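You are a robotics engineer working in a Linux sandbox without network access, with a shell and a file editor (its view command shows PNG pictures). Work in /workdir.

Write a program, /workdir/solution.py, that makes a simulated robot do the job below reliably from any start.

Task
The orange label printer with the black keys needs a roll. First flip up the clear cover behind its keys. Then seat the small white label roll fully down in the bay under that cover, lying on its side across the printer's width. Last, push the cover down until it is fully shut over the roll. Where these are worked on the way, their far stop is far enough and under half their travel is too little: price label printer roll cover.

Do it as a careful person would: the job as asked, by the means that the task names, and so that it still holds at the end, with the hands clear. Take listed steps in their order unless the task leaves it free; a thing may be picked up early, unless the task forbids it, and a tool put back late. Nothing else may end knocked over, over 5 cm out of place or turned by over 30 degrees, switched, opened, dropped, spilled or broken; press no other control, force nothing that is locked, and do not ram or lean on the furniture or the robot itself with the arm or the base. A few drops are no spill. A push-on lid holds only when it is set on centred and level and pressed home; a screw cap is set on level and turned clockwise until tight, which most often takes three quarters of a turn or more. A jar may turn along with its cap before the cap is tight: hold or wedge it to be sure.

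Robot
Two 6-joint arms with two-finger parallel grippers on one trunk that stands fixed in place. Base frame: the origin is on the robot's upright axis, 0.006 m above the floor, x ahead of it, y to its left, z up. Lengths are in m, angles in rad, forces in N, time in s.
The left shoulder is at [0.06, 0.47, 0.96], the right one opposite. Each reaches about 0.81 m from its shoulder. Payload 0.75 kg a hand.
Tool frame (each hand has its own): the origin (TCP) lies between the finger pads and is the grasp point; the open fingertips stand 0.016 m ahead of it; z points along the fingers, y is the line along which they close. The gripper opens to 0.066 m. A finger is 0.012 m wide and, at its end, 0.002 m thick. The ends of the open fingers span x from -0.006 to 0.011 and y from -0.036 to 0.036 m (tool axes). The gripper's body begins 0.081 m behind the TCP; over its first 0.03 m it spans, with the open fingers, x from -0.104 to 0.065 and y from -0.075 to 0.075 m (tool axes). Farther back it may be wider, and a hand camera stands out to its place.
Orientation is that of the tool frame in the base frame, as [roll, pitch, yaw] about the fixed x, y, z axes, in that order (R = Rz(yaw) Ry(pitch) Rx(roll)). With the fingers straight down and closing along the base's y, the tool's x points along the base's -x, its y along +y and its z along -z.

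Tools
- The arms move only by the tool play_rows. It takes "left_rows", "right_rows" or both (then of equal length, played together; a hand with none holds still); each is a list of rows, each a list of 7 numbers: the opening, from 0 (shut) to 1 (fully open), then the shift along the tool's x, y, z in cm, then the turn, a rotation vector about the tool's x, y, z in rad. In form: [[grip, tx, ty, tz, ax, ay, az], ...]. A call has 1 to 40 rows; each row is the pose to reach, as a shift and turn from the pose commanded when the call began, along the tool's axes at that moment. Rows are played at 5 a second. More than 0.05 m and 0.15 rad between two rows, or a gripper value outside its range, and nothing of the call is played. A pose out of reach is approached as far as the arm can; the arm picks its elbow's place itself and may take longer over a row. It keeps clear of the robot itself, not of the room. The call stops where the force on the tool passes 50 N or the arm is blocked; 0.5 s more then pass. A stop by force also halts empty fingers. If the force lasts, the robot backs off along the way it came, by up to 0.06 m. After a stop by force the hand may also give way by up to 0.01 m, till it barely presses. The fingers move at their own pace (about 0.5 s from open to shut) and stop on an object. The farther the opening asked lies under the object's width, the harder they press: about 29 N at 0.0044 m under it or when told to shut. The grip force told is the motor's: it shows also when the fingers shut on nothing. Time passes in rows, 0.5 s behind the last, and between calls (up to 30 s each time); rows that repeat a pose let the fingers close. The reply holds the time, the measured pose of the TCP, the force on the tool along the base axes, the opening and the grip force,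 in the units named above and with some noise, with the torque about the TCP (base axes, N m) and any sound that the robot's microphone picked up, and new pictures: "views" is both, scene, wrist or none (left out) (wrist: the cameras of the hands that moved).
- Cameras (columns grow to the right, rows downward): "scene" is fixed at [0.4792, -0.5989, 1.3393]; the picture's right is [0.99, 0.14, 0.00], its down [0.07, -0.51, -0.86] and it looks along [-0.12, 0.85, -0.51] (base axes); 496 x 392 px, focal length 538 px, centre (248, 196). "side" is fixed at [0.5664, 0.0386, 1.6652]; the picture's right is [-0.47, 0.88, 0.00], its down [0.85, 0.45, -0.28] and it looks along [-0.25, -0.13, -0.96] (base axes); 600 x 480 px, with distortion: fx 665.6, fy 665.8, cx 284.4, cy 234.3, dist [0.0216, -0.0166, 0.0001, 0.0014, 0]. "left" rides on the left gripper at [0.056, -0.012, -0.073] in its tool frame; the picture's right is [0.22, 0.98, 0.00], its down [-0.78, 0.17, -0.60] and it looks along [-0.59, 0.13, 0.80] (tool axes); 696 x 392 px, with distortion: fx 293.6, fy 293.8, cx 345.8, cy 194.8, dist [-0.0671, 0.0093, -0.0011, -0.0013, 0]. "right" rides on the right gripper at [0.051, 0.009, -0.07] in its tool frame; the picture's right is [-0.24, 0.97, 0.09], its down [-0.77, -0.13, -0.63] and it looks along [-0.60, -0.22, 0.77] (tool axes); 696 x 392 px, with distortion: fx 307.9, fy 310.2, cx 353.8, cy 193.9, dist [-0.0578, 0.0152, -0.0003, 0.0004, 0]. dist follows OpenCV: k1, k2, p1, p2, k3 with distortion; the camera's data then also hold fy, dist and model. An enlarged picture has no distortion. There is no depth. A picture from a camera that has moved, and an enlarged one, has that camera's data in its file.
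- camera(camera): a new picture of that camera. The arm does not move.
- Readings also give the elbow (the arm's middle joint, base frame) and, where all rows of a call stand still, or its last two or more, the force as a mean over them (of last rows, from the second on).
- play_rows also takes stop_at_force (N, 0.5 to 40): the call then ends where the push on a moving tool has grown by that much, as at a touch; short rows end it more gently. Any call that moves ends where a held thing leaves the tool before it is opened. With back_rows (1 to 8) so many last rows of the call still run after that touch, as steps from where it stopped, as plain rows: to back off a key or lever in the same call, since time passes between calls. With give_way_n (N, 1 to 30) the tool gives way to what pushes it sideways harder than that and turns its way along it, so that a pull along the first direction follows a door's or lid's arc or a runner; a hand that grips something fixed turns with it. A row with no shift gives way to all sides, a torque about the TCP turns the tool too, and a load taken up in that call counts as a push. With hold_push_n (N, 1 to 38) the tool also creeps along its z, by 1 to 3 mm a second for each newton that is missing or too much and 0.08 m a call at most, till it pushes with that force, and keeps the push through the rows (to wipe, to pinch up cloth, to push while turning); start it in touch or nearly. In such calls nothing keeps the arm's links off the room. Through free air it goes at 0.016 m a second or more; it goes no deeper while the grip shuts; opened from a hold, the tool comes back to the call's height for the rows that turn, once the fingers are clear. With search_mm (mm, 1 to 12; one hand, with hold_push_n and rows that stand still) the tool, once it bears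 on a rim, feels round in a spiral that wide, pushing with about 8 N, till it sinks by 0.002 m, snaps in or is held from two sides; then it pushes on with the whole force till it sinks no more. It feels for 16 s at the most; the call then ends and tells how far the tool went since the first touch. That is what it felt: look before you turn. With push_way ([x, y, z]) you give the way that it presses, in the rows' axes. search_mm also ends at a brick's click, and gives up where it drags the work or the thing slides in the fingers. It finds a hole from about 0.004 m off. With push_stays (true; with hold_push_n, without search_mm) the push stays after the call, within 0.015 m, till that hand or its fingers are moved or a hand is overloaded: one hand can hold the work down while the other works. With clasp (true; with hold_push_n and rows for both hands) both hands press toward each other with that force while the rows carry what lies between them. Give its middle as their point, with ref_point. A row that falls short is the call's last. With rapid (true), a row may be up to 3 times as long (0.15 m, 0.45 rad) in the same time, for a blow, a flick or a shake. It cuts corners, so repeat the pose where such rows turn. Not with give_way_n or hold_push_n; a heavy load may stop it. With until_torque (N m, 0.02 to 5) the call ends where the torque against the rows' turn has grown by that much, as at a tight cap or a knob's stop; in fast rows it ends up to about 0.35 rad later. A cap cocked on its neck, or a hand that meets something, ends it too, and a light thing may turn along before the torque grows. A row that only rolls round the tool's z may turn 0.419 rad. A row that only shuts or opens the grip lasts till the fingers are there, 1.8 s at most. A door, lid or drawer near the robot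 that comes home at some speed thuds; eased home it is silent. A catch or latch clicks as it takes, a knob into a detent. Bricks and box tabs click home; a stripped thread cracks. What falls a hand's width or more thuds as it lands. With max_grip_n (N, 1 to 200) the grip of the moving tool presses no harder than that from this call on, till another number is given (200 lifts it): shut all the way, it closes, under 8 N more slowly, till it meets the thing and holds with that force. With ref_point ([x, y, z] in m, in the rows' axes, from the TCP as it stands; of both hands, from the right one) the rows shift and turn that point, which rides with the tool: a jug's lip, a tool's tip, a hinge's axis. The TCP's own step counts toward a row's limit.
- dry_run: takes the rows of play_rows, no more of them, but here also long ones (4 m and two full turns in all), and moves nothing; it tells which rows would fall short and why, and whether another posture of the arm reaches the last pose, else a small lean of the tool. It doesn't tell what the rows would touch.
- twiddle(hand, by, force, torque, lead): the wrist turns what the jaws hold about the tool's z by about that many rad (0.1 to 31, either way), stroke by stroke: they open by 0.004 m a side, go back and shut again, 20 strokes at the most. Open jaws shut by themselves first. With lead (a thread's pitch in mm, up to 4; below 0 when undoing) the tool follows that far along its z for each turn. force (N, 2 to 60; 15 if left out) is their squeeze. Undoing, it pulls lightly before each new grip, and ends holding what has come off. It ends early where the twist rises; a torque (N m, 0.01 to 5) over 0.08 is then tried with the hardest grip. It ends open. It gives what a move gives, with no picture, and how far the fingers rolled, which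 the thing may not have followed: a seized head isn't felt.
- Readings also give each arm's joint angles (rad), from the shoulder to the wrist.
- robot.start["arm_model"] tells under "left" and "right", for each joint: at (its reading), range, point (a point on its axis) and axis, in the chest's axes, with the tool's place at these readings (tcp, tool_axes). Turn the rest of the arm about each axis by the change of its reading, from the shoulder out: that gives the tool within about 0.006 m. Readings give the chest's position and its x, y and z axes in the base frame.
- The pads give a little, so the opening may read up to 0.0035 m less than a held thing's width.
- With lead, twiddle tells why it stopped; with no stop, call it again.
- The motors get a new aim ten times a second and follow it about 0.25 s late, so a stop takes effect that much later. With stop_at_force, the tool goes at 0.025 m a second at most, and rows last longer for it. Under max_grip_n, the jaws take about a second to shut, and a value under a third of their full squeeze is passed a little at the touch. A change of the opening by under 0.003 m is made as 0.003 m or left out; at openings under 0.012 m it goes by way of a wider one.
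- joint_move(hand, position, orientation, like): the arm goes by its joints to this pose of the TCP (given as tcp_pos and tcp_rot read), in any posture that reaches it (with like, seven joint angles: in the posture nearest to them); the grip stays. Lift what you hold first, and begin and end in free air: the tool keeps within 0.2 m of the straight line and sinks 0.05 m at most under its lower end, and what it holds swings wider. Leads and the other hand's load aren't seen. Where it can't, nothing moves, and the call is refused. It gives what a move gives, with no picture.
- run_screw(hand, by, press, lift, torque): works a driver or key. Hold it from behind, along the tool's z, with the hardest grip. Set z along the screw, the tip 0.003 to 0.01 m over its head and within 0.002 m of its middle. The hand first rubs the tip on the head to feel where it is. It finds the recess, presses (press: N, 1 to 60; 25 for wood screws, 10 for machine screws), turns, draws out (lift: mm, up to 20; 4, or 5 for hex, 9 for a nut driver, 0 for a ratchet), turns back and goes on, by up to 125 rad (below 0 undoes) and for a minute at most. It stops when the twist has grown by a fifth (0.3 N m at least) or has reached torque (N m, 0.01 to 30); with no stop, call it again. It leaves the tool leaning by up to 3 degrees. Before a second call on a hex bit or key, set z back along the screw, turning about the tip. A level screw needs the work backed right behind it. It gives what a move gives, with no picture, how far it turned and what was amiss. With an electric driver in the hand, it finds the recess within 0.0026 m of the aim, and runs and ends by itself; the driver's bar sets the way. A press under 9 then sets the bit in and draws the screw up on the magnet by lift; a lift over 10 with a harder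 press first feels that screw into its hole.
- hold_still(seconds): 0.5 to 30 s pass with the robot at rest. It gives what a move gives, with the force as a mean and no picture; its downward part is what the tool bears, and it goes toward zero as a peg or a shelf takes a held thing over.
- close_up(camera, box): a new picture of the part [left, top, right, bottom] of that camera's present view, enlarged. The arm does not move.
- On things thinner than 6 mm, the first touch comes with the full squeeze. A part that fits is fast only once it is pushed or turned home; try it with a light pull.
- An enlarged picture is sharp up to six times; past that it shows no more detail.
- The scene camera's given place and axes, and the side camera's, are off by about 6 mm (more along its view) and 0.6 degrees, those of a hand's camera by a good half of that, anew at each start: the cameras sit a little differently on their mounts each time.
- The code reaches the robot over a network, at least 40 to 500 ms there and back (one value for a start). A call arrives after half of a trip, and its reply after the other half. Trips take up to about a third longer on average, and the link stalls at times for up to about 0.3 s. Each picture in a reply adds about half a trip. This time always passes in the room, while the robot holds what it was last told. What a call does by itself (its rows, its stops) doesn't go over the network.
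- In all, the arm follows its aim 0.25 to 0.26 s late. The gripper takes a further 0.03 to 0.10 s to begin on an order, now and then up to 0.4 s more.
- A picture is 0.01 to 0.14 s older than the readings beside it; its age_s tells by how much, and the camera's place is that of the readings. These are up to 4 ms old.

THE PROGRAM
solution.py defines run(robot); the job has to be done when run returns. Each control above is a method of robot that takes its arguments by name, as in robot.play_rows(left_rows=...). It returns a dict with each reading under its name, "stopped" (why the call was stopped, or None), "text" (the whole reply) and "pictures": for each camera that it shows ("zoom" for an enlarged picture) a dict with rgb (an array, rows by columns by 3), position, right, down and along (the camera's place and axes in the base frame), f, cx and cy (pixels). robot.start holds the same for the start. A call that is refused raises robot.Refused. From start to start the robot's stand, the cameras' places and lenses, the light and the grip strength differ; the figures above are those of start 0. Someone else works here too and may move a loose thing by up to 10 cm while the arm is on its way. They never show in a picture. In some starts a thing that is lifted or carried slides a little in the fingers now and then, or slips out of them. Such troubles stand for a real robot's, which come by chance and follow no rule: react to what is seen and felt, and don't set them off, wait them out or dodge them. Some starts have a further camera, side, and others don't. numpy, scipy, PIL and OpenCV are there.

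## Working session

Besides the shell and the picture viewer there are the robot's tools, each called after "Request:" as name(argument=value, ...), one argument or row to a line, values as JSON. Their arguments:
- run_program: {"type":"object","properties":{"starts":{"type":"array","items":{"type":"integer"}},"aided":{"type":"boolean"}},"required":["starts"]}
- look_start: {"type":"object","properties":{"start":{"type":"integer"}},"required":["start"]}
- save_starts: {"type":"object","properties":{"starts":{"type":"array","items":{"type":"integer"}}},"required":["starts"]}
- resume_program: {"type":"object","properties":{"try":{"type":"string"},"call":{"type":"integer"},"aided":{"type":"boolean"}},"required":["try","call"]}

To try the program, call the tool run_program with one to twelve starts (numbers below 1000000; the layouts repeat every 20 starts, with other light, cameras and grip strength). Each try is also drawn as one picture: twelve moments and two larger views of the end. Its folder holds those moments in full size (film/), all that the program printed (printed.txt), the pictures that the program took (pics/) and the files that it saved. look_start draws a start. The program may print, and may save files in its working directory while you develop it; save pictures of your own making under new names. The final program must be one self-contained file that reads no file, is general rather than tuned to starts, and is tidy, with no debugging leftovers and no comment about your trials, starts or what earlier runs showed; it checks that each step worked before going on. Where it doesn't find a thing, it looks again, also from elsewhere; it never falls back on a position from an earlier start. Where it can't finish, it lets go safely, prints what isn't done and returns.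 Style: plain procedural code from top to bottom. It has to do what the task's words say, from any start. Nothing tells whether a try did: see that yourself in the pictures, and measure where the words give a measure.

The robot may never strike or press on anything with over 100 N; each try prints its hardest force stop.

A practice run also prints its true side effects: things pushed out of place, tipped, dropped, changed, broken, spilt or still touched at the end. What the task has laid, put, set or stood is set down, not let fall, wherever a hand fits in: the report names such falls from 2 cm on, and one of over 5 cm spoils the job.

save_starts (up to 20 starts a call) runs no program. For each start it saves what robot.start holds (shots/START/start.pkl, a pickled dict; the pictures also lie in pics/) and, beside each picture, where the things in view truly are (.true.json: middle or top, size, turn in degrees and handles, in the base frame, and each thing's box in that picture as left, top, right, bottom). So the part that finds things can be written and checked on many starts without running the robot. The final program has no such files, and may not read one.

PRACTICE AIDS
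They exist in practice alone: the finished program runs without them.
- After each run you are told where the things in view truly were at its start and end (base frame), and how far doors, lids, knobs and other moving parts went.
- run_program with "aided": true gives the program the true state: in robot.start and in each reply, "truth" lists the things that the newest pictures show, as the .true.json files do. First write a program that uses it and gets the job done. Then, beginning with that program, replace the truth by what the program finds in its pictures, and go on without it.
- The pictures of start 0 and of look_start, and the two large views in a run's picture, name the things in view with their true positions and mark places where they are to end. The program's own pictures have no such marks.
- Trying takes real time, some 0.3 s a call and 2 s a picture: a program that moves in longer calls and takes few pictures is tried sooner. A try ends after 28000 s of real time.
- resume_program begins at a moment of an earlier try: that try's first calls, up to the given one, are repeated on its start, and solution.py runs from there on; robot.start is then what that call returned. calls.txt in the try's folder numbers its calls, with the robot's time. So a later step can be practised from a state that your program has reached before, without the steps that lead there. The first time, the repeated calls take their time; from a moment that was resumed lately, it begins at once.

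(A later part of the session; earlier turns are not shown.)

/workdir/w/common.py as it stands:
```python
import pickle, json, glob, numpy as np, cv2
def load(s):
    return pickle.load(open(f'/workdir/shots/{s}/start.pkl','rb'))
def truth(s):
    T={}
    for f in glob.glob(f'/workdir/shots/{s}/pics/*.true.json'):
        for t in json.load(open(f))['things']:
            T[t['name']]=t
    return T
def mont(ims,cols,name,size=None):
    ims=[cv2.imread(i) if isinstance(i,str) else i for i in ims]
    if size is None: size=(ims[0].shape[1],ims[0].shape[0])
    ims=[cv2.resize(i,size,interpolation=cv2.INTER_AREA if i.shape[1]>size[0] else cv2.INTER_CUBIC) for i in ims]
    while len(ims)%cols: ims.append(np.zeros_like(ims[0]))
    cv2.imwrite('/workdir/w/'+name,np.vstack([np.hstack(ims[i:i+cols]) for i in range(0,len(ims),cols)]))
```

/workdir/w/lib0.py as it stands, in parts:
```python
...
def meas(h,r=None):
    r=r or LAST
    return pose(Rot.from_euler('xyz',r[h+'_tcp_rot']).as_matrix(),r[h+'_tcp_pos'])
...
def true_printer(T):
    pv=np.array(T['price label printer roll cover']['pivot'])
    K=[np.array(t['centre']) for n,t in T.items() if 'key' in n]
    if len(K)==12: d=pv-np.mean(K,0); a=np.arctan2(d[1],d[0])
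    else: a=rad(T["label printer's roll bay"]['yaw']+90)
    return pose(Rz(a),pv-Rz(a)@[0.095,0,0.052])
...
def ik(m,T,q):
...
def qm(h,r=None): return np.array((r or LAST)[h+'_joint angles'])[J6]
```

```bash
cd /workdir && tail -n +8 runs/008_start15/out.txt | cut -c1-200
```

```text
 r t 12.5 err [-3.3  2.6 -2.1] -+-+-- [ -7  -7 -12  -8  -2   1] F [-12. -14.   2.] op 0.0478 0.0 
go r t 14.5 err mm [-3.8 -3.3 -8.5] deg [-1.   0.8 -0. ] F [-10.1, -14.6, 1.9] op 0.0299 32.7  []
  see 95 121 [1.1 0.3 0.7] [-0.3 -0.1  0.7] tcp in printer [ 0.0061 -0.0018  0.0876]
 l t 19.4 err [ 1.3  0.3 -0.5] -+-++- [ -5  -3 -14   5  11  -2] F [-11.   5.   2.] op 0.0 23.5 
  see 286 323 [  1.1 -11.   21.6] [-3.7  1.4 -2.2] tcp in printer [-0.0114  0.1753  0.1406]
 l t 21.9 err [ 1.6 -0.7  0.2] ++-+-- [  3  -4  -7  17   1 -17] F [-9.  8.  3.] op 0.0 23.3 
  see 260 301 [ 7.7  2.3 -1.8] [-0.5 -0.2  0.3] tcp in printer [-0.0067  0.0993  0.1039]
 l t 23.7 err [-0.8 -0.2 -0.9] ++-+-- [  2  -4  -7  25   1 -20] F [-9.  9.  5.] op 0.0 23.6 
  see 242 329 [ 3.2  1.6 -0.9] [-0.  -0.1  0.2] tcp in printer [-0.0051  0.0712  0.076 ]
 l t 26.1 err [-0.1  0.1 -0.4] ++-+-+ [  1  -4 -12   6   1  -1] F [-8. 10.  6.] op 0.0 23.0 
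press3 l t 27.1 err mm [-1.8 -0.5 -6.5] deg [ 0.2  0.6 -0.2] F [4.5, -3.1, 2.4] op 0.0 23.6  []
      [  0.   7.   5.  -9. -10.  -0.] [ 0. -0.  1.  2. -0. -9.] [-0.19, 0.13, -0.32]
press6 l t 28.1 err mm [-2.1 -3.2  0.7] deg [-0.7  0.6 -0.4] F [5.2, -4.4, 6.7] op 0.0 23.3  []
      [  0.  15.   9. -18. -19.  -0.] [ 2. -1.  1. -3. -2. -5.] [-0.16, 0.08, -0.29]
press9 l t 29.2 err mm [-2.7 -6.3  8.2] deg [-1.3  0.2 -0.5] F [2.2, -3.5, 10.1] op 0.0 24.4  []
      [  0.  22.  14. -28. -29.  -0.] [  6.  -4.   2. -10. -11.  -3.] [-0.32, 0.2, -0.27]
press12 l t 30.2 err mm [-1.6 -8.4 15.8] deg [-2.3 -0.4 -0.5] F [3.7, -5.1, 14.1] op 0.0 23.8  []
      [  0.  29.  18. -37. -39.  -0.] [  7.  -6.   5.  -5. -17. -15.] [-0.21, 0.13, -0.37]
press15 l t 31.1 err mm [ -1.2 -10.3  22.8] deg [-3.  -0.4 -0.7] F [1.6, -4.7, 16.8] op 0.0 23.4  []
      [  0.  37.  23. -46. -48.  -0.] [  6.  -7.   5. -19. -18.  -7.] [-0.32, 0.19, -0.32]
press18 l t 32.2 err mm [ -0.4 -13.2  30. ] deg [-3.4 -0.9 -0.5] F [3.4, -7.0, 20.3] op 0.0 23.8  []
      [  0.  44.  27. -55. -58.  -0.] [ 10. -11.   5. -27. -34.  -2.] [-0.31, 0.17, -0.27]
press21 l t 33.2 err mm [ -1.  -16.5  36.7] deg [-4.2 -1.1 -0.6] F [2.8, -6.3, 24.0] op 0.0 24.3  []
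      [  0.  52.  32. -65. -68.  -0.] [ 14. -12.   7. -30. -39.  -1.] [-0.34, 0.24, -0.39]
press24 l t 34.1 err mm [ -2.2 -19.7  43.5] deg [-4.9 -1.2 -1.1] F [-0.8, -4.9, 27.4] op 0.0 23.8  []
      [  0.  59.  36. -74. -77.  -1.] [ 17. -14.   7. -43. -40.   5.] [-0.37, 0.23, -0.37]
  see 201 332 [ 0.9  1.3 -3.1] [ 0.5  0.2 -0.2] tcp in printer [-0.0053  0.0418  0.0619]
tab in tool [-0.0044  0.0003  0.0133]
open4 r t 36.2 err [-2.2  0.3 -5. ] +-+-0+ [  2 -50   6 -14   2  -9] F [13. 24. -8.] op 0.0299 32.7 
   true (0.0, [0.484, -0.052, 0.846]) [-0.1, -5.5, 27.5]
open8 r t 38.1 err [-4.6  0.6 -9.8] ----+- [-10 -57 -16 -24   8 -14] F [ -3.  -5. -18.] op 0.0299 32.9 
   true (0.1, [0.484, -0.052, 0.846]) [-0.3, -5.4, 27.1]
open12 r t 40.3 err [-3.5  0.9 -5.4] ----+- [-11 -50 -17 -12   6 -26] F [-2. -1. -9.] op 0.0299 32.8 
   true (7.3, [0.484, -0.052, 0.846]) [-0.4, -5.8, 27.5]
open16 r t 42.0 err [-4.   1.  -4.7] ----+- [-12 -47 -19 -12   6 -29] F [ -2.   3. -10.] op 0.0299 32.9 
   true (11.7, [0.484, -0.052, 0.846]) [-0.4, -5.4, 27.2]
open20 r t 43.8 err [-3.   1.5 -2.5] ----+- [-10 -46 -13 -18   4 -24] F [-4. -1. -8.] op 0.0299 32.7 
   true (17.2, [0.484, -0.052, 0.846]) [0.3, -4.9, 27.1]
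open25 r t 46.1 err [ 2.9 -3.9  5.1] ----+- [  1 -33 -13 -10  -7  -7] F [-2. -1.  0.] op 0.0 25.8 stopped in row 4 (right hand): the held thing left the tool; the commanded pose is now the measured on
   true (31.9, [0.484, -0.052, 0.846]) [3.0, -1.6, 0.0]
open30 r t 47.8 err [1.1 0.1 6.1] 0+---- [  1   4 -10  -6  -6  -2] F [ -7. -12.  -1.] op 0.0 25.4 
   true (35.2, [0.484, -0.052, 0.846]) [0.9, -3.3, 0.3]
open40 r t 49.6 err [ 2.1 -0.1  7. ] -+---0 [ -1   6 -10 -11   1  10] F [ -8. -11.  -2.] op 0.0 25.8 
   true (45.3, [0.484, -0.052, 0.846]) [2.2, -1.7, 0.0]
open50 r t 51.5 err [ 3.1  1.  12.6] -+---+ [-1 13 -6 -8  1 10] F [ -9. -15.   1.] op 0.0 25.6 
   true (55.4, [0.484, -0.052, 0.846]) [2.4, -2.0, 0.6]
open60 r t 53.6 err [ 2.7  1.8 14.7] -+---+ [-3 15 -4 -8  1  7] F [-11. -15.   2.] op 0.0 25.6 
   true (62.9, [0.484, -0.052, 0.846]) [2.4, -1.7, 0.5]
open70 r t 56.0 err [ 1.6  0.9 19.4] -+---+ [ -3  27 -12  -3   3   5] F [-8. -9.  5.] op 0.0 25.8 
   true (68.2, [0.484, -0.052, 0.846]) [2.5, -1.7, 0.7]
open80 r t 58.5 err [ 1.9 -0.3 16.1] -+---+ [ -2  22 -13  -6   0   4] F [-11. -14.   4.] op 0.0 26.1 
   true (69.0, [0.484, -0.052, 0.846]) [1.5, -2.8, -0.6]
open90 r t 60.9 err [ 2.   1.6 15.3] -+---+ [-5 15 -6 -2 -3 -2] F [-12. -15.   3.] op 0.0 25.9 
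   true (69.2, [0.484, -0.052, 0.846]) [2.8, -1.7, 0.9]
go r t 62.6 err mm [-1.8  0.7  6.6] deg [ 0.5 -0.3 -0.1] F [-11.0, -15.1, 3.4] op 0.0398 0.0  []
 r t 64.6 err [-1.5 -0.4  7.9] +-+++- [  4 -22  -5   9  12 -13] F [11. 17. -4.] op 0.04 0.0 
   true (68.5, [0.484, -0.052, 0.846])
go l t 65.8 err mm [-0.2  0.  -0.1] deg [0.1 0.1 0.1] F [-1.8, 0.4, -0.1] op 0.0 23.5  []
 l t 67.8 err [ 0.3 -0.3  9.7] --+-++ [ -3 -21   9  15   3 -12] F [ 10. -11.  -7.] op 0.0 23.6 
   true (68.5, [0.484, -0.052, 0.846])
```

```bash
cd /workdir/w && cat > t7.py <<'E'
from ctl0 import *
from common import *
import sys
for f,s in(('008_start15',15),('006_start12',12),('005_start12',12)):
  L=pickle.load(open(f'../runs/{f}/log.pkl','rb'));M=L[0][1]['arm_model'];P0=true_printer(truth(s));print(f)
  for t,r in L:
    if 'P' in r:
        h=list(r['pictures'])[0];A=meas(h,r);B=P0@inv(r['P'])@A;q=ik(M[h],A,qm(h,r))
        print(h[0],q.round(2),'dp',((B-A)[:3,3]*1000).round(1),'dR',np.degrees(Rot.from_matrix(B[:3,:3]@A[:3,:3].T).as_rotvec()).round(1),'dq',((ik(M[h],B,q)-q)*1000).round())
E
python3 t7.py
```

```text
008_start15
r [ 1.21  0.22  1.63 -0.44  1.18  1.4 ] dp [-0.9 -0.1  1.2] dR [-1.4 -0.5  3.8] dq [  5.  -7.   8. -10.  -6. -61.]
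r [ 1.25  0.38  1.69 -0.81  0.92  1.64] dp [-2.9  0.5  0.5] dR [-2.1 -0.8  3.5] dq [  8.  -7.  14. -17.  -8. -51.]
r [ 1.23  0.35  1.67 -0.78  0.93  1.58] dp [-2.8  0.6  0.9] dR [-2.2 -0.7  3.3] dq [  8.  -5.   8. -10.  -3. -57.]
r [ 1.13  0.45  1.65 -0.83  0.81  1.59] dp [-2.9  1.   0.6] dR [-2.3 -0.9  3.5] dq [  8.  -6.  13. -20.  -8. -49.]
r [ 1.08  0.51  1.61 -0.82  0.77  1.55] dp [-3.7  0.8  0.2] dR [-1.9 -0.8  2.8] dq [ 10.  -5.  13. -21.  -4. -33.]
l [ 0.54  0.21  2.02  1.38  0.71 -1.58] dp [-11.    2.4 -10. ] dR [ 3.7 -1.5  2.2] dq [  45.  -35.   55.  -20. -107.   23.]
l [ 0.66  0.44  1.84  1.55  0.68 -1.66] dp [-14.1   2.1 -12. ] dR [ 4.1 -1.3  1.8] dq [  46.  -31.   57.   -9. -105.    8.]
l [ 0.71  0.55  1.76  1.63  0.65 -1.73] dp [-15.4   2.7 -13. ] dR [ 4.2 -1.2  1.6] dq [  45.  -28.   59.    7. -100.   -9.]
l [ 0.77  0.61  1.68  1.64  0.57 -1.7 ] dp [-15.5   3.1 -12.4] dR [ 3.7 -1.4  1.8] dq [ 45. -26.  63.  30. -97. -30.]
006_start12
r [0.85 0.66 1.   0.   1.49 0.95] dp [0.3 1.  0.3] dR [-0.3 -0.7  2. ] dq [  5.   1.  -3. -12.  -2. -29.]
r [ 0.85  0.67  1.   -0.01  1.48  0.17] dp [0.3 0.6 0.3] dR [-0.7 -0.5  2. ] dq [  6.   5.  -9. -15.   7. -28.]
r [ 0.85  0.66  0.99  0.    1.49 -0.62] dp [1.  0.3 0.2] dR [-0.7 -0.6  2. ] dq [  5.   6. -11. -17.   7. -28.]
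r [ 0.85  0.66  1.   -0.    1.48 -1.4 ] dp [1.7 0.3 0.3] dR [-0.7 -0.7  2.1] dq [  5.   7. -13. -18.   7. -31.]
r [ 0.85  0.66  0.99 -0.    1.49 -2.19] dp [1.8 1.  0.3] dR [-0.6 -1.1  2.1] dq [  7.   5.  -9. -22.  -0. -28.]
r [0.85 0.66 1.   0.   1.48 1.74] dp [0.3 1.7 0.1] dR [-0.1 -0.9  2.1] dq [  7.  -2.   3. -14. -10. -28.]
r [0.85 0.66 1.   0.   1.48 2.53] dp [1.3 1.7 0.2] dR [-0.2 -0.9  2. ] dq [  6.   2.  -5. -15.  -5. -28.]
005_start12
r [ 1.15  0.36  1.41 -0.42  1.28  1.36] dp [-0.1  2.6  1. ] dR [-0.8 -0.7  2.3] dq [  7.   2.  -3. -13.  -3. -31.]
r [ 1.17  0.43  1.58 -0.77  1.07  1.68] dp [-2.5  3.   0.9] dR [-1.2 -0.5  2.5] dq [ 10.  -2.   6. -15.  -8. -29.]
r [ 1.14  0.42  1.53 -0.74  1.1   1.62] dp [-2.4  3.   1.2] dR [-1.1 -0.5  2.5] dq [  9.  -4.   7. -13.  -9. -30.]
r [ 1.08  0.48  1.52 -0.77  1.02  1.62] dp [-2.6  3.2  0.9] dR [-1.2 -0.6  2.6] dq [ 10.  -4.  10. -18. -11. -27.]
r [ 1.06  0.52  1.49 -0.77  0.99  1.61] dp [-2.7  3.   1.1] dR [-1.2 -0.5  2.5] dq [ 10.  -5.  10. -16. -10. -27.]
r [ 1.01  0.57  1.45 -0.78  0.96  1.57] dp [-2.7  2.9  0.8] dR [-1.3 -0.7  2.5] dq [ 10.  -5.  12. -21. -11. -22.]
r [ 1.01  0.57  1.45 -0.78  0.95  1.58] dp [-3.8  1.7  0.4] dR [-0.4 -0.7  2.6] dq [  8. -16.  33. -24. -32.  -9.]
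```

```bash
cd /workdir && ls -la . w runs && cat w/mk.sh && cat w/lib0.py
```

```text
.:
total 48
drwxr-xr-x  7 agent agent  4096 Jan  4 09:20 .
drwxr-xr-x 22 root  root   4096 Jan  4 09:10 ..
drwxr-xr-x  2 agent agent  4096 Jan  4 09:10 pics
drwxr-xr-x  9 agent agent  4096 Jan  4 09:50 runs
drwxr-xr-x 42 agent agent  4096 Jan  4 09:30 shots
-rw-r--r--  1 agent agent 18163 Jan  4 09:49 solution.py
drwxr-xr-x  3 agent agent  4096 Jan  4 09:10 start0
drwxr-xr-x  2 agent agent  4096 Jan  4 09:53 w

runs:
total 36
drwxr-xr-x 9 agent agent 4096 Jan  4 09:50 .
drwxr-xr-x 7 agent agent 4096 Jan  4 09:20 ..
drwxr-xr-x 4 agent agent 4096 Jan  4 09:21 002_start12
drwxr-xr-x 4 agent agent 4096 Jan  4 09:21 002_start9
drwxr-xr-x 4 agent agent 4096 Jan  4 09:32 004_start0
drwxr-xr-x 4 agent agent 4096 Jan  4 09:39 005_start12
drwxr-xr-x 4 agent agent 4096 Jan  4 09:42 006_start12
drwxr-xr-x 4 agent agent 4096 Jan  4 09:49 007_start15
drwxr-xr-x 4 agent agent 4096 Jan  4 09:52 008_start15

w:
total 277676
drwxr-xr-x 2 agent agent      4096 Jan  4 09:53 .
drwxr-xr-x 7 agent agent      4096 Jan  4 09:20 ..
-rw-r--r-- 1 agent agent 141506584 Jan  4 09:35 F.pkl
-rw-r--r-- 1 agent agent 118233178 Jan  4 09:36 F2.pkl
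-rw-r--r-- 1 agent agent    201204 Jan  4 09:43 a.png
-rw-r--r-- 1 agent agent      1286 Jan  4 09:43 coll.py
-rw-r--r-- 1 agent agent       737 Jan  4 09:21 common.py
-rw-r--r-- 1 agent agent      3083 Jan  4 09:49 ctl0.py
-rw-r--r-- 1 agent agent      1664 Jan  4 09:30 e1.py
-rw-r--r-- 1 agent agent      1305 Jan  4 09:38 e2.py
-rw-r--r-- 1 agent agent       614 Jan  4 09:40 e3.py
-rw-r--r-- 1 agent agent      1994 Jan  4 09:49 e4.py
-rw-r--r-- 1 agent agent      1039 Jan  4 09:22 geo.py
-rw-r--r-- 1 agent agent      4149 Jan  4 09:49 lib0.py
-rw-r--r-- 1 agent agent   4349107 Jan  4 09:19 m_left.png
-rw-r--r-- 1 agent agent   4333779 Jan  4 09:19 m_right.png
-rw-r--r-- 1 agent agent   6285747 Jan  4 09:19 m_scene.png
-rw-r--r-- 1 agent agent   5306792 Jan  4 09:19 m_side.png
-rwxr-xr-x 1 agent agent       103 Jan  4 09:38 mk.sh
-rw-r--r-- 1 agent agent   1896560 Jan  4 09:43 occ0.npy
-rw-r--r-- 1 agent agent   2105432 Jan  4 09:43 occ1.npy
-rw-r--r-- 1 agent agent       888 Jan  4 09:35 t1.py
-rw-r--r-- 1 agent agent      2554 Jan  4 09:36 t2.py
-rw-r--r-- 1 agent agent      1531 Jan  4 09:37 t3.py
-rw-r--r-- 1 agent agent      1002 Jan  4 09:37 t4.py
-rw-r--r-- 1 agent agent      1429 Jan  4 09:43 t5.py
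-rw-r--r-- 1 agent agent      1072 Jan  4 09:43 t6.py
-rw-r--r-- 1 agent agent       524 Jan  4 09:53 t7.py
-rw-r--r-- 1 agent agent      8975 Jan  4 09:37 vis0.py
#!/bin/bash
cd /workdir/w; cat "$@" | grep -v -E '^from (lib0|vis0|ctl0|main) import' > ../solution.py
import numpy as np, cv2, pickle
from scipy.spatial.transform import Rotation as Rot
np.set_printoptions(precision=4,suppress=True,linewidth=150)
LOG=[]; LAST={}; CMD={}
def pose(R,p):
    T=np.eye(4);T[:3,:3]=R;T[:3,3]=p;return T
def Rz(a): return Rot.from_euler('z',a).as_matrix()
def Ry(a): return Rot.from_euler('y',a).as_matrix()
def Rx(a): return Rot.from_euler('x',a).as_matrix()
DOWN=np.diag([-1.,1,-1]); rad=np.radians; inv=np.linalg.inv
def note(r,tag):
    LOG.append((tag,r))
    for k in r:
        if k!='pictures': LAST[k]=r[k]
    return r
def meas(h,r=None):
    r=r or LAST
    return pose(Rot.from_euler('xyz',r[h+'_tcp_rot']).as_matrix(),r[h+'_tcp_pos'])
def things(r):
    t=r.get('truth') or []
    return {x['name']:x for x in (t['things'] if isinstance(t,dict) else t)}
def true_printer(T):
    pv=np.array(T['price label printer roll cover']['pivot'])
    K=[np.array(t['centre']) for n,t in T.items() if 'key' in n]
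    if len(K)==12: d=pv-np.mean(K,0); a=np.arctan2(d[1],d[0])
    else: a=rad(T["label printer's roll bay"]['yaw']+90)
    return pose(Rz(a),pv-Rz(a)@[0.095,0,0.052])
def jm(robot,h,T):
    r=note(robot.joint_move(hand=h,position=list(T[:3,3]),orientation=list(Rot.from_matrix(T[:3,:3]).as_euler('xyz'))),'jm');CMD[h]=T.copy();return r
GRIP={'left':1.,'right':1.}
def go(robot,h,Ts,grip=None,step=0.02,astep=0.1,hold=0,tag='go',**kw):
    if isinstance(Ts,np.ndarray): Ts=[Ts]
    if grip is not None: GRIP[h]=grip
    rows=[];A=CMD[h]
    for B in Ts:
        rv=Rot.from_matrix(B[:3,:3]@A[:3,:3].T).as_rotvec(); d=B[:3,3]-A[:3,3]
        n=int(max(1,np.ceil(max(np.linalg.norm(d)/step,np.linalg.norm(rv)/astep))))
        for i in range(1,n+1):
            X=inv(CMD[h])@pose(Rot.from_rotvec(rv*i/n).as_matrix()@A[:3,:3],A[:3,3]+d*i/n)
            rows.append([GRIP[h],*(X[:3,3]*100),*Rot.from_matrix(X[:3,:3]).as_rotvec()])
        A=B
    rows+=[rows[-1]]*hold
    r=note(robot.play_rows(**{h+'_rows':[[float(x) for x in q] for q in rows]},**kw),tag)
    CMD[h]=A.copy(); r['cmd']=A.copy()
    M=meas(h)
    print(tag,h[0],'t',r['t'],'err mm',np.round((M[:3,3]-A[:3,3])*1000,1),'deg',np.round(np.degrees(Rot.from_matrix(M[:3,:3]@A[:3,:3].T).as_rotvec()),1),'F',r[h+'_wrist_force'],'op',r[h+'_opening'],r[h+'_gripper_force'],r['stopped'] or '',[l for l in r['text'].split('\n') if not l.startswith(('t:','left_','right_','chest','left joints','right joints'))])
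    return r
def snap(robot,cam,tag=''):
    r=robot.camera(camera=cam)
    for k in LAST:
        if k not in r and k!='truth': r[k]=LAST[k]
    return note(r,'snap '+cam+' '+tag)
def proj(c,p):
    d=np.array(p)-c['position']; z=d@c['along']
    return np.array([c['cx']+c['f']*(d@c['right'])/z, c['cy']+c['f']*(d@c['down'])/z]),z
def zoom(robot,cam,c,size=0.1,tag=''):
    p=robot.start['pictures'][cam]; H,W=p['rgb'].shape[:2]
    uv,z=proj(p,c); h=size*p['f']/z
    r=robot.close_up(camera=cam,box=[int(max(0,uv[0]-h)),int(max(0,uv[1]-h*.8)),int(min(W,uv[0]+h)),int(min(H,uv[1]+h*.8))])
    return note(r,'zoom '+cam+' '+tag)
def run(robot):
    note(robot.start,'start')
    import contextlib
    try:
        with open('out.txt','w') as f, contextlib.redirect_stdout(f): main(robot)
    finally: pickle.dump(LOG,open('log.pkl','wb'))
J6=[0,1,3,4,5,6]
def fk(m,q,jac=False):
    R=np.eye(3);t=np.zeros(3);ax=[];pt=[]
    for k,j in enumerate(J6):
        a=np.array(m['axis'][j]);a=a/np.linalg.norm(a);p=np.array(m['point'][j])
        ax.append(R@a);pt.append(R@p+t)
        Q=cv2.Rodrigues(a*(q[k]-m['at'][j]))[0]
        t=R@(p-Q@p)+t;R=R@Q
    U,_,V=np.linalg.svd(np.array(m['tool_axes']).T)
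    p=R@np.array(m['tcp'])+t
    T=pose(R@U@V,p+[0,0,0.96])
    if jac: return T,np.array([np.r_[np.cross(a,p-o),a] for a,o in zip(ax,pt)]).T
    return T
def ik(m,T,q):
    q=np.array(q,float)
    for i in range(50):
        A,J=fk(m,q,True)
        e=np.r_[T[:3,3]-A[:3,3],cv2.Rodrigues(T[:3,:3]@A[:3,:3].T)[0].ravel()]
        if np.abs(e).max()<1e-5: break
        dq=np.linalg.solve(J.T@J+1e-5*np.eye(6),J.T@e)
        q+=dq*min(1,0.3/np.abs(dq).max())
    return q
def qm(h,r=None): return np.array((r or LAST)[h+'_joint angles'])[J6]
```

```bash
cd /workdir && cat w/vis0.py && cat w/ctl0.py && cat w/e4.py
```

```text
from lib0 import *
def cam_pose(pic):
    U,_,V=np.linalg.svd(np.array([pic['right'],pic['down'],pic['along']]).T)
    return pose(U@V,pic['position'])
def apply(T,X): return np.asarray(X)@T[:3,:3].T+T[:3,3]
def pixels(pic,X):
    z=np.maximum(X[...,2],1e-3)
    x,y=np.clip(X[...,0]/z,-1.9,1.9),np.clip(X[...,1]/z,-1.2,1.2)
    k1,k2,p1,p2,k3=pic.get('dist',(0,0,0,0,0))
    r2=x*x+y*y; g=1+r2*(k1+r2*(k2+r2*k3))
    return np.stack([pic['cx']-0.5+pic['f']*(x*g+2*p1*x*y+p2*(r2+2*x*x)),pic['cy']-0.5+pic.get('fy',pic['f'])*(y*g+p1*(r2+2*y*y)+2*p2*x*y)],-1)
def unit(v): return v/np.linalg.norm(v,axis=-1,keepdims=True)
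def prism(profile,half,r,step,mid=0.,counts=None):
    """profile: ccw (u,w) polygon; returns point, dir, n1, n2"""
    p=np.array(profile,float); d=unit(np.roll(p,-1,0)-p); n=np.c_[d[:,1],-d[:,0]]; m=np.roll(n,1,0)
    p=p-r*(n+m)/(1+(n*m).sum(1))[:,None]
    L=lambda a,v:np.array([a[0],v,a[1]])
    E=[]
    for i in range(len(p)):
        E.append((L(p[i],mid-half+r),L(p[i],mid+half-r),L(n[i],0),L(m[i],0)))
        for s in(-1,1): E.append((L(p[i],mid+s*(half-r)),L(p[(i+1)%len(p)],mid+s*(half-r)),L(n[i],0),np.array([0,s,0.])))
    out=[]
    for k,(a,b,n1,n2) in enumerate(E):
        c=counts[k] if counts else max(1,int(np.linalg.norm(b-a)/step))
        for t in (np.arange(c)+0.5)/c: out.append(np.r_[a+t*(b-a),unit(b-a),n1,n2,r])
    return np.array(out)
G0=dict(ka=0.0073,kb=0.0129,kt=0.0025,kd=0.0013,kr=0.0018,d0=-0.0092,d1=0.0074,dv=0.04,dw=0.0023,bf=-0.0948,bb=0.0943,bv=0.0597,bh=0.05,bk=0.0152,b0=0.0248,br=0.0055,bz=0.004)
SL=np.arctan(0.235)
def model(g):
    out=[];e1=np.array([np.cos(SL),np.sin(SL)]);e2=np.array([-np.sin(SL),np.cos(SL)])
    for i in range(4):
        c=np.array([-0.083+0.02*i,0.0273+0.0047*i])
        for j in(-1,0,1):
            out.append(prism([c-g['ka']*e1-g['kd']*e2,c+g['ka']*e1-g['kd']*e2,c+g['ka']*e1+g['kt']*e2,c-g['ka']*e1+g['kt']*e2],g['kb'],g['kr'],0.004,0.034*j,[6,3,3,6,0,0]*2))
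    s=lambda u:0.0445+0.235*u+g['dw']
    out.append(prism([(g['d0'],s(g['d0'])-2e-4),(g['d1'],s(g['d1'])-2e-4),(g['d1'],s(g['d1'])),(g['d0'],s(g['d0']))],g['dv'],0,0.004,0,[20,4,4,20,0,0]*2))
    A=np.vstack(out)
    B=prism([(g['bf'],g['bz']),(g['bb'],g['bz']),(g['bb'],g['bh']),(g['bk'],g['bh']),(g['bf'],g['b0'])],g['bv'],g['br'],0.005,0,[22,36,36,22,8,8,22,14,14,22,22,22,22,3,3])
    return np.vstack([np.c_[A,np.ones(len(A))],np.c_[B,-np.ones(len(B))]])
def outline(E,eye):
    v=eye-E[:,:3]; 
    k=((v*E[:,6:9]).sum(1)>0)!=((v*E[:,9:12]).sum(1)>0)
    n=unit(np.cross(E[:,3:6],v)); n*=np.sign((n*(E[:,6:9]+E[:,9:12])).sum(1))[:,None]
    return (E[:,:3]+E[:,12:13]*n),n*E[:,13:14],E[:,3:6],k
def sample(img,uv):
    uv=uv.astype(np.float32)
    return cv2.remap(img,uv[...,0],uv[...,1],cv2.INTER_LINEAR,borderMode=cv2.BORDER_REPLICATE)
def inside(pic,uv,m=2):
    H,W=pic['rgb'].shape[:2]
    return (uv[...,0]>m)&(uv[...,0]<W-1-m)&(uv[...,1]>m)&(uv[...,1]<H-1-m)
def orange(pic):
    im=cv2.GaussianBlur(pic['rgb'].astype(np.float32),(0,0),0.7)
    r,g,b=im.transpose(2,0,1)
    lin=0.3*r+0.7*g-b
    return lin,np.clip((lin/(0.3*r+0.7*g+15)-0.3)/0.12,-1,1)
def normals2(pic,T,X,N,D):
    uv=pixels(pic,apply(T,X)); t=pixels(pic,apply(T,X+1e-4*D))-uv
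    n=np.c_[t[:,1],-t[:,0]]; n/=np.linalg.norm(n,axis=1)[:,None]+1e-12
    return uv,n*np.sign((n*(pixels(pic,apply(T,X+1e-4*N))-uv)).sum(1))[:,None]
def edges(img,uv,n,reach):
    s=np.arange(-reach-2,reach+3.)
    pr=sample(img,uv[:,None]+s[None,:,None]*n[:,None])
    g=pr[:,2:]-pr[:,:-2]; c=g[:,1:-1]
    peak=(c>=g[:,:-2])&(c>=g[:,2:])
    k=np.argmax(np.where(peak,c*(1-0.5*np.abs(s[2:-2])/reach),-1),1); i=np.arange(len(uv))
    a,b,c=g[i,k],g[i,k+1],g[i,k+2]
    return s[k+2]+np.clip(0.5*(a-c)/np.minimum(a-2*b+c,-1e-6),-1,1),b*peak[i,k]
def bump(T,x): return T@pose(cv2.Rodrigues(np.array(x[3:6]))[0],x[:3])
def refine(pic,lin,T,E,T0=None,reaches=(10,8,6,4,3,2,2)):
    T0=T if T0 is None else T0
    bias=0
    for reach in reaches:
        X,N,D,k=outline(E,inv(T)[:3,3]); idx=np.where(k)[0]
        uv,n=normals2(pic,T,X[k],N[k],D[k]); ok=inside(pic,uv)&(apply(T,X[k])[:,2]>0.02)
        if ok.sum()<30: return None
        idx,uv,n=idx[ok],uv[ok],n[ok]
        off,st=edges(lin,uv,n,reach); seen=len(idx)
        ok=st>max(8,0.3*np.percentile(st,80))
        if ok.sum()<30: return None
        idx,n,tg=idx[ok],n[ok],(uv+off[:,None]*n)[ok]; X=X[idx]
        for it in range(3):
            res=lambda T:((pixels(pic,apply(T,X))-tg)*n).sum(1)
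            r=res(T); J=np.array([(res(bump(T,d*1e-5))-r)/1e-5 for d in np.eye(6)]+[np.ones(len(r))]).T; r=r+bias
            w=1/(1+(r/(0.25*reach))**2)**2
            Dl=inv(T0)@T; dev=np.r_[Dl[:3,3],cv2.Rodrigues(Dl[:3,:3])[0].ravel(),bias]
            Wp=reach**2/np.array([.03,.03,.03,.08,.08,.15,.3])**2
            H=J.T@(w[:,None]*J)+np.diag(Wp)
            x=-np.linalg.solve(H,J.T@(w*r)+Wp*dev); T=bump(T,x); bias+=x[6]
    return dict(T=T,n=int((np.abs(r)<1).sum()),seen=seen,rms=np.sqrt((w*r*r).sum()/w.sum()),bias=bias,idx=idx,tg=tg,nn=n,r=r,H=H)
def spots():
    s=lambda u:min(0.05,0.0445+0.235*u)
    P=[]
    for i in range(4):
        u=-0.083+0.02*i
        for v in(-.034,0,.034):
            P+=[(u,v+d,s(u)+0.003,-1) for d in(-.008,0,.008)]+[(u+0.01,v+d,s(u+0.01)+0.002,0.7) for d in(-.006,.006)]
        P+=[(u+d,v,s(u+d)+0.002,1) for v in(-.053,-.017,.017,.053) for d in(0,.01)]
    P+=[(-0.001,v,s(0),-1) for v in np.linspace(-.034,.034,11)]
    P+=[(u,v,s(u),0.6) for u in(.015,.03,.05,.07,.085) for v in np.linspace(-.05,.05,6)]
    return np.array(P)
SP=spots()
def locate(pic,guess,E,yaws=(-.12,0,.12),scales=(.88,1,1.13),span=0.2,keep=3):
    lin,m=orange(pic); C=cam_pose(pic); T=inv(C)@guess
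    pix=pic['f']/np.linalg.norm(T[:3,3]); st=max(1,0.003*pix); 
    m=cv2.copyMakeBorder(cv2.GaussianBlur(m,(0,0),max(.5,0.001*pix))[1:-1,1:-1],1,1,1,1,cv2.BORDER_CONSTANT,value=0)
    k=min(30,int(span*pic['f']/st)); sh=np.stack(np.meshgrid(*[np.arange(-k,k+1)*st]*2),-1).reshape(-1,2)
    c=[]
    for y in yaws:
        for s in scales:
            A=T@pose(Rz(y),[0,0,0]); A[:3,3]*=s
            sc=sample(m,pixels(pic,apply(A,SP[:,:3]))[None]+sh[:,None])@SP[:,3]
            b=np.argmax(sc); p=A[:3,3]; q=p+np.r_[sh[b]/pic['f']*p[2],0]
            c.append((sc[b],pose(cv2.Rodrigues(np.cross(unit(p),unit(q)))[0],[0,0,0])@A))
    c.sort(key=lambda a:-a[0]); best=None
    rr=[max(2,int(x*pix)) for x in(.005,.004,.003,.002,.001,0,0)]
    for s,A in c[:keep]:
        f=refine(pic,lin,A,E,reaches=rr)
        if f and(best is None or f['n']>best['n']): best=f
    if best:
        best['P']=C@best['T']; best['score']=float(sample(m,pixels(pic,apply(best['T'],SP[:,:3]))[None])[0]@SP[:,3]/np.abs(SP[:,3]).sum())
    return best
def draw(pic,f,E,z=2):
    im=cv2.resize(pic['rgb'][:,:,::-1],None,fx=z,fy=z,interpolation=cv2.INTER_CUBIC)
    if f:
        X,N,D,k=outline(E,inv(f['T'])[:3,3])
        for p in pixels(pic,apply(f['T'],X[k])): cv2.circle(im,tuple(np.round((p+.5)*z-.5).astype(int).tolist()),1,(255,0,0),-1)
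    return im
def perr(A,B):
    D=inv(A)@B
    return np.round(D[:3,3]*1000,1),np.round(np.degrees(cv2.Rodrigues(D[:3,:3])[0].ravel()),1)
FG=dict(xa=-0.0024,za=0.0177,xb=0.0064,zb=0.0177,xa2=-0.0157,ya2=0.0036,xc=0.0077,yc=0.003,xc2=0.0151,yc2=0.0182,y0=0.0)
def fingers(g,op=0.066):
    out=[]
    for s in(-1,1):
        P=lambda x,y,z:np.array([x,s*(op/2+y+g['y0']),z])
        A,B=P(g['xa'],0,g['za']),P(g['xb'],0,g['zb'])
        for a,b,n,c in((A,B,(0,0,1),10),(A,P(g['xa2'],g['ya2'],-.02),(-1,0,0.3),20),(P(g['xc'],g['yc'],.016),P(g['xc2'],g['yc2'],-.02),(1,s,0.6),20)):
            for t in np.linspace(.12,.88,c): out.append(np.r_[a+t*(b-a),unit(np.array(n,float)),unit(b-a)])
    return np.array(out)
def fit_fingers(pic,T0,Fm,reaches=(8,6,4,3,2,2)):
    img=cv2.GaussianBlur(pic['rgb'].astype(np.float32).mean(2),(0,0),0.7)
    uv,n=normals2(pic,T0,Fm[:,:3],Fm[:,3:6],Fm[:,6:9]); a=np.arange(-9,10)*0.001
    sh=np.stack(np.meshgrid(a,a,np.arange(-4,5)*0.003),-1).reshape(-1,3)
    uv=pixels(pic,apply(T0,Fm[:,:3])[None]+sh[:,None]); lg=np.log(np.clip(img,25,110))
    T=pose(np.eye(3),sh[np.argmax((sample(lg,uv+3*n)-sample(lg,uv-3*n)).sum(1))])@T0
    for reach in reaches:
        uv,n=normals2(pic,T,Fm[:,:3],Fm[:,3:6],Fm[:,6:9]); off,st=edges(np.minimum(img,90) if reach>4 else img,uv,n,reach)
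        ok=st>8; X,n,tg=Fm[ok,:3],n[ok],(uv+off[:,None]*n)[ok]
        for it in range(4):
            res=lambda T:((pixels(pic,apply(T,X))-tg)*n).sum(1)
            r=res(T); J=np.array([(res(inv(bump(inv(T),d*1e-5)))-r)/1e-5 for d in np.eye(6)]).T
            w=1/(1+(r/(0.4*reach))**2)**2
            Dl=T0@inv(T); dev=np.r_[Dl[:3,3],cv2.Rodrigues(Dl[:3,:3])[0].ravel()]
            Wp=(0.3*reach)**2/np.array([.002,.002,.003,.004,.004,.004])**2
            T=inv(bump(inv(T),-np.linalg.solve(J.T@(w[:,None]*J)+np.diag(Wp),J.T@(w*r)+Wp*dev)))
    return dict(T=T,dev=dev,ok=ok,tg=tg,nn=n,r=r,J=J,w=w,Wp=Wp,n=int((np.abs(r)<1).sum()))
from vis0 import *
ARM={}; EM=model(G0)
def init_arm(robot,h,T):
    S=robot.start; p=S['pictures'][h]
    f=fit_fingers(p,inv(cam_pose(p))@meas(h,S),fingers(FG,S[h+'_opening']))
    jm(robot,h,T)
    ARM[h]=dict(m=S['arm_model'][h],mount=inv(f['T']),lo=np.array([-4,-38,-15,-6,-6,-4])*1e-3,hi=np.array([4,-3,4,2,2,4])*1e-3)
def follow(robot,h,Ts,grip=None,step=0.02,astep=0.1,hold=1,learn=True,tag='',**kw):
    a=ARM[h];m=a['m']
    if isinstance(Ts,np.ndarray): Ts=[Ts]
    if grip is not None: GRIP[h]=grip
    A=meas(h);Q=[ik(m,A,qm(h))]
    for B in Ts:
        rv=Rot.from_matrix(B[:3,:3]@A[:3,:3].T).as_rotvec(); d=B[:3,3]-A[:3,3]
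        n=int(max(1,np.ceil(max(np.linalg.norm(d)/step,np.linalg.norm(rv)/astep))))
        fr=list(np.arange(1,n+1)/n)
        if B is Ts[-1] and np.linalg.norm(d)/n>0.004: fr[-1:]=[1-0.3/n,1]
        for t in fr: Q.append(ik(m,pose(Rot.from_rotvec(rv*t).as_matrix()@A[:3,:3],A[:3,3]+d*t),Q[-1]))
        A=B
    lead=ik(m,CMD[h],Q[0])-Q[0];C=[];turn=Q[0].copy();s=np.zeros(6)
    for q0,q1 in zip(Q,Q[1:]):
        d=q1-turn; mv=(np.abs(d)>0.001)|(d*s>0); s=np.where(mv,np.sign(d),s); turn=np.where(mv,q1,turn)
        new=np.where(s>0,a['hi'],np.where(s<0,a['lo'],lead))
        if np.abs(new-lead)[1:3].max()>0.01: C.append(q0+new)
        lead=new;C.append(q1+lead)
    C+=[C[-1]]*hold
    for i in range(0,len(C),40):
        W=[fk(m,q) for q in C[i:i+40]]
        rows=[[float(x) for x in(GRIP[h],*(X[:3,3]*100),*Rot.from_matrix(X[:3,:3]).as_rotvec())] for X in[inv(CMD[h])@w for w in W]]
        k=dict(kw)
        if i+40<len(C): k.pop('views',None)
        r=note(robot.play_rows(**{h+'_rows':rows},**k),'follow '+tag);CMD[h]=W[-1]
        if r['stopped']: CMD.update({k:meas(k) for k in CMD});break
    M=meas(h);q=ik(m,M,qm(h));r['cmd']=CMD[h];r['des']=A;r['hand']=h
    if learn and not r['stopped']:
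        e=C[-1]-q
        a['hi']=np.where(s>0,0.3*a['hi']+0.7*e,a['hi']);a['lo']=np.where(s<0,0.3*a['lo']+0.7*e,a['lo'])
    print(tag,h[0],'t',r['t'],'err',np.round((M[:3,3]-A[:3,3])*1000,1),''.join('-0+'[int(x)+1] for x in s),np.round((C[-1]-q)*1000).astype(int),'F',np.round(r[h+'_wrist_force']),'op',r[h+'_opening'],r[h+'_gripper_force'],r['stopped'] or '',*[l for l in r['text'].split('\n') if not l.startswith(('t:','left_','right_','chest','left joints','right joints','picture'))])
    return r
def view(h,r):
    p=dict(r['pictures'][h]);C=meas(h)@ARM[h]['mount']
    p.update(position=C[:3,3],right=C[:3,0],down=C[:3,1],along=C[:3,2]);r['pic']=p
    return p
def see(robot,h,P,r=None,**kw):
    r=r or snap(robot,h)
    f=locate(view(h,r),P,EM,**kw)
    if not f: print('  not seen');return P
    print('  see',f['n'],f['seen'],*perr(P,f['P']),'tcp in printer',(inv(f['P'])@meas(h))[:3,3]);r['P']=f['P']
    return f['P'] if f['n']>80 else P
def cov(a,u,w,v=0):
    return np.array([0.0943,v,0.052])+Ry(rad(a))@[u-0.0943,0,w-0.052]
TIP=np.array([0.002,0,0.017])
def at(G,p,ref=TIP): return pose(G,np.array(p)-G@ref)
def angle(r):
    t=things(r).get('price label printer roll cover');return t and (t['now'],t['pivot'])
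KP=np.array([80,80,80,10,10,10.])*3
def main(robot):
    P=P0=PL=true_printer(things(robot.start));h='right'
    ori=lambda az,p,roll=0:Rz(rad(az))@Ry(rad(-p))@DOWN@Rz(rad(roll))
    init_arm(robot,'left',pose(DOWN,[0.28,0.28,1.06]))
    init_arm(robot,h,P@pose(Ry(rad(-25))@DOWN,[-0.10,-0.04,0.18]))
    G=lambda p:ori(10,p)
    P=see(robot,h,P)
    for u,w in((-.06,.11),(-.05,.13),(-0.005,0.09)):
        P=see(robot,h,P,follow(robot,h,P@at(G(40),[u,0,w]),grip=0.72,views='wrist'))
    follow(robot,h,P@at(G(40),[0.0175,0,0.0765]),step=0.006)
    r=go(robot,h,CMD[h],grip=0,hold=4,views='wrist');P=see(robot,h,P,r)
    GL=ori(-80,56,-20)
    for v,w in((.16,.14),(.09,.09),(.06,.065)):
        PL=see(robot,'left',PL,follow(robot,'left',PL@at(GL,[0,v,w]),grip=0,views='wrist'))
    follow(robot,'left',PL@at(GL,[0.002,.03,.05]),step=.008,learn=False)
    a=ARM['left'];q=ik(a['m'],meas('left'),qm('left'));T,J=fk(a['m'],q,True)
    for f in(3,6,9,12,15,18,21,24):
        F=np.array([0,0,-f]);d=J.T@np.r_[F,np.cross(T[:3,:3]@TIP,F)]/KP
        r=go(robot,'left',fk(a['m'],q+d+(a['lo']+a['hi'])/2),tag=f'press{f}');print('     ',np.round(d*1000),np.round((ik(a['m'],meas('left'),q)-q)*1000),r['left_wrist_torque'])
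        if r['left_wrist_force'][2]>26: break
    see(robot,'left',PL)
    ref=apply(inv(inv(P)@meas(h)),cov(0,0.0185,0.0795));print('tab in tool',ref)
    arc=lambda a:P@at(G(40+a/6),cov(a,0.0185,0.0795),ref)
    for a in(4,8,12,16,20,25,30,40,50,60,70,80,90):
        r=follow(robot,h,[arc(a)],learn=False,tag=f'open{a}',views='scene',step=.006);print('   true',angle(r),r['left_wrist_force'])
        if angle(r) and a-angle(r)[0]>28: break
    go(robot,h,CMD[h],grip=0.6,hold=2)
    r=follow(robot,h,arc(a)@pose(np.eye(3),[-0.02,0,-0.06]),views='scene');print('   true',angle(r))
    go(robot,'left',meas('left'))
    follow(robot,'left',PL@at(GL,[0,.06,.08]))
    robot.hold_still(seconds=5)
    r=zoom(robot,'scene',apply(P0,[0.08,0,0.11]),0.1);print('   true',angle(r))
```

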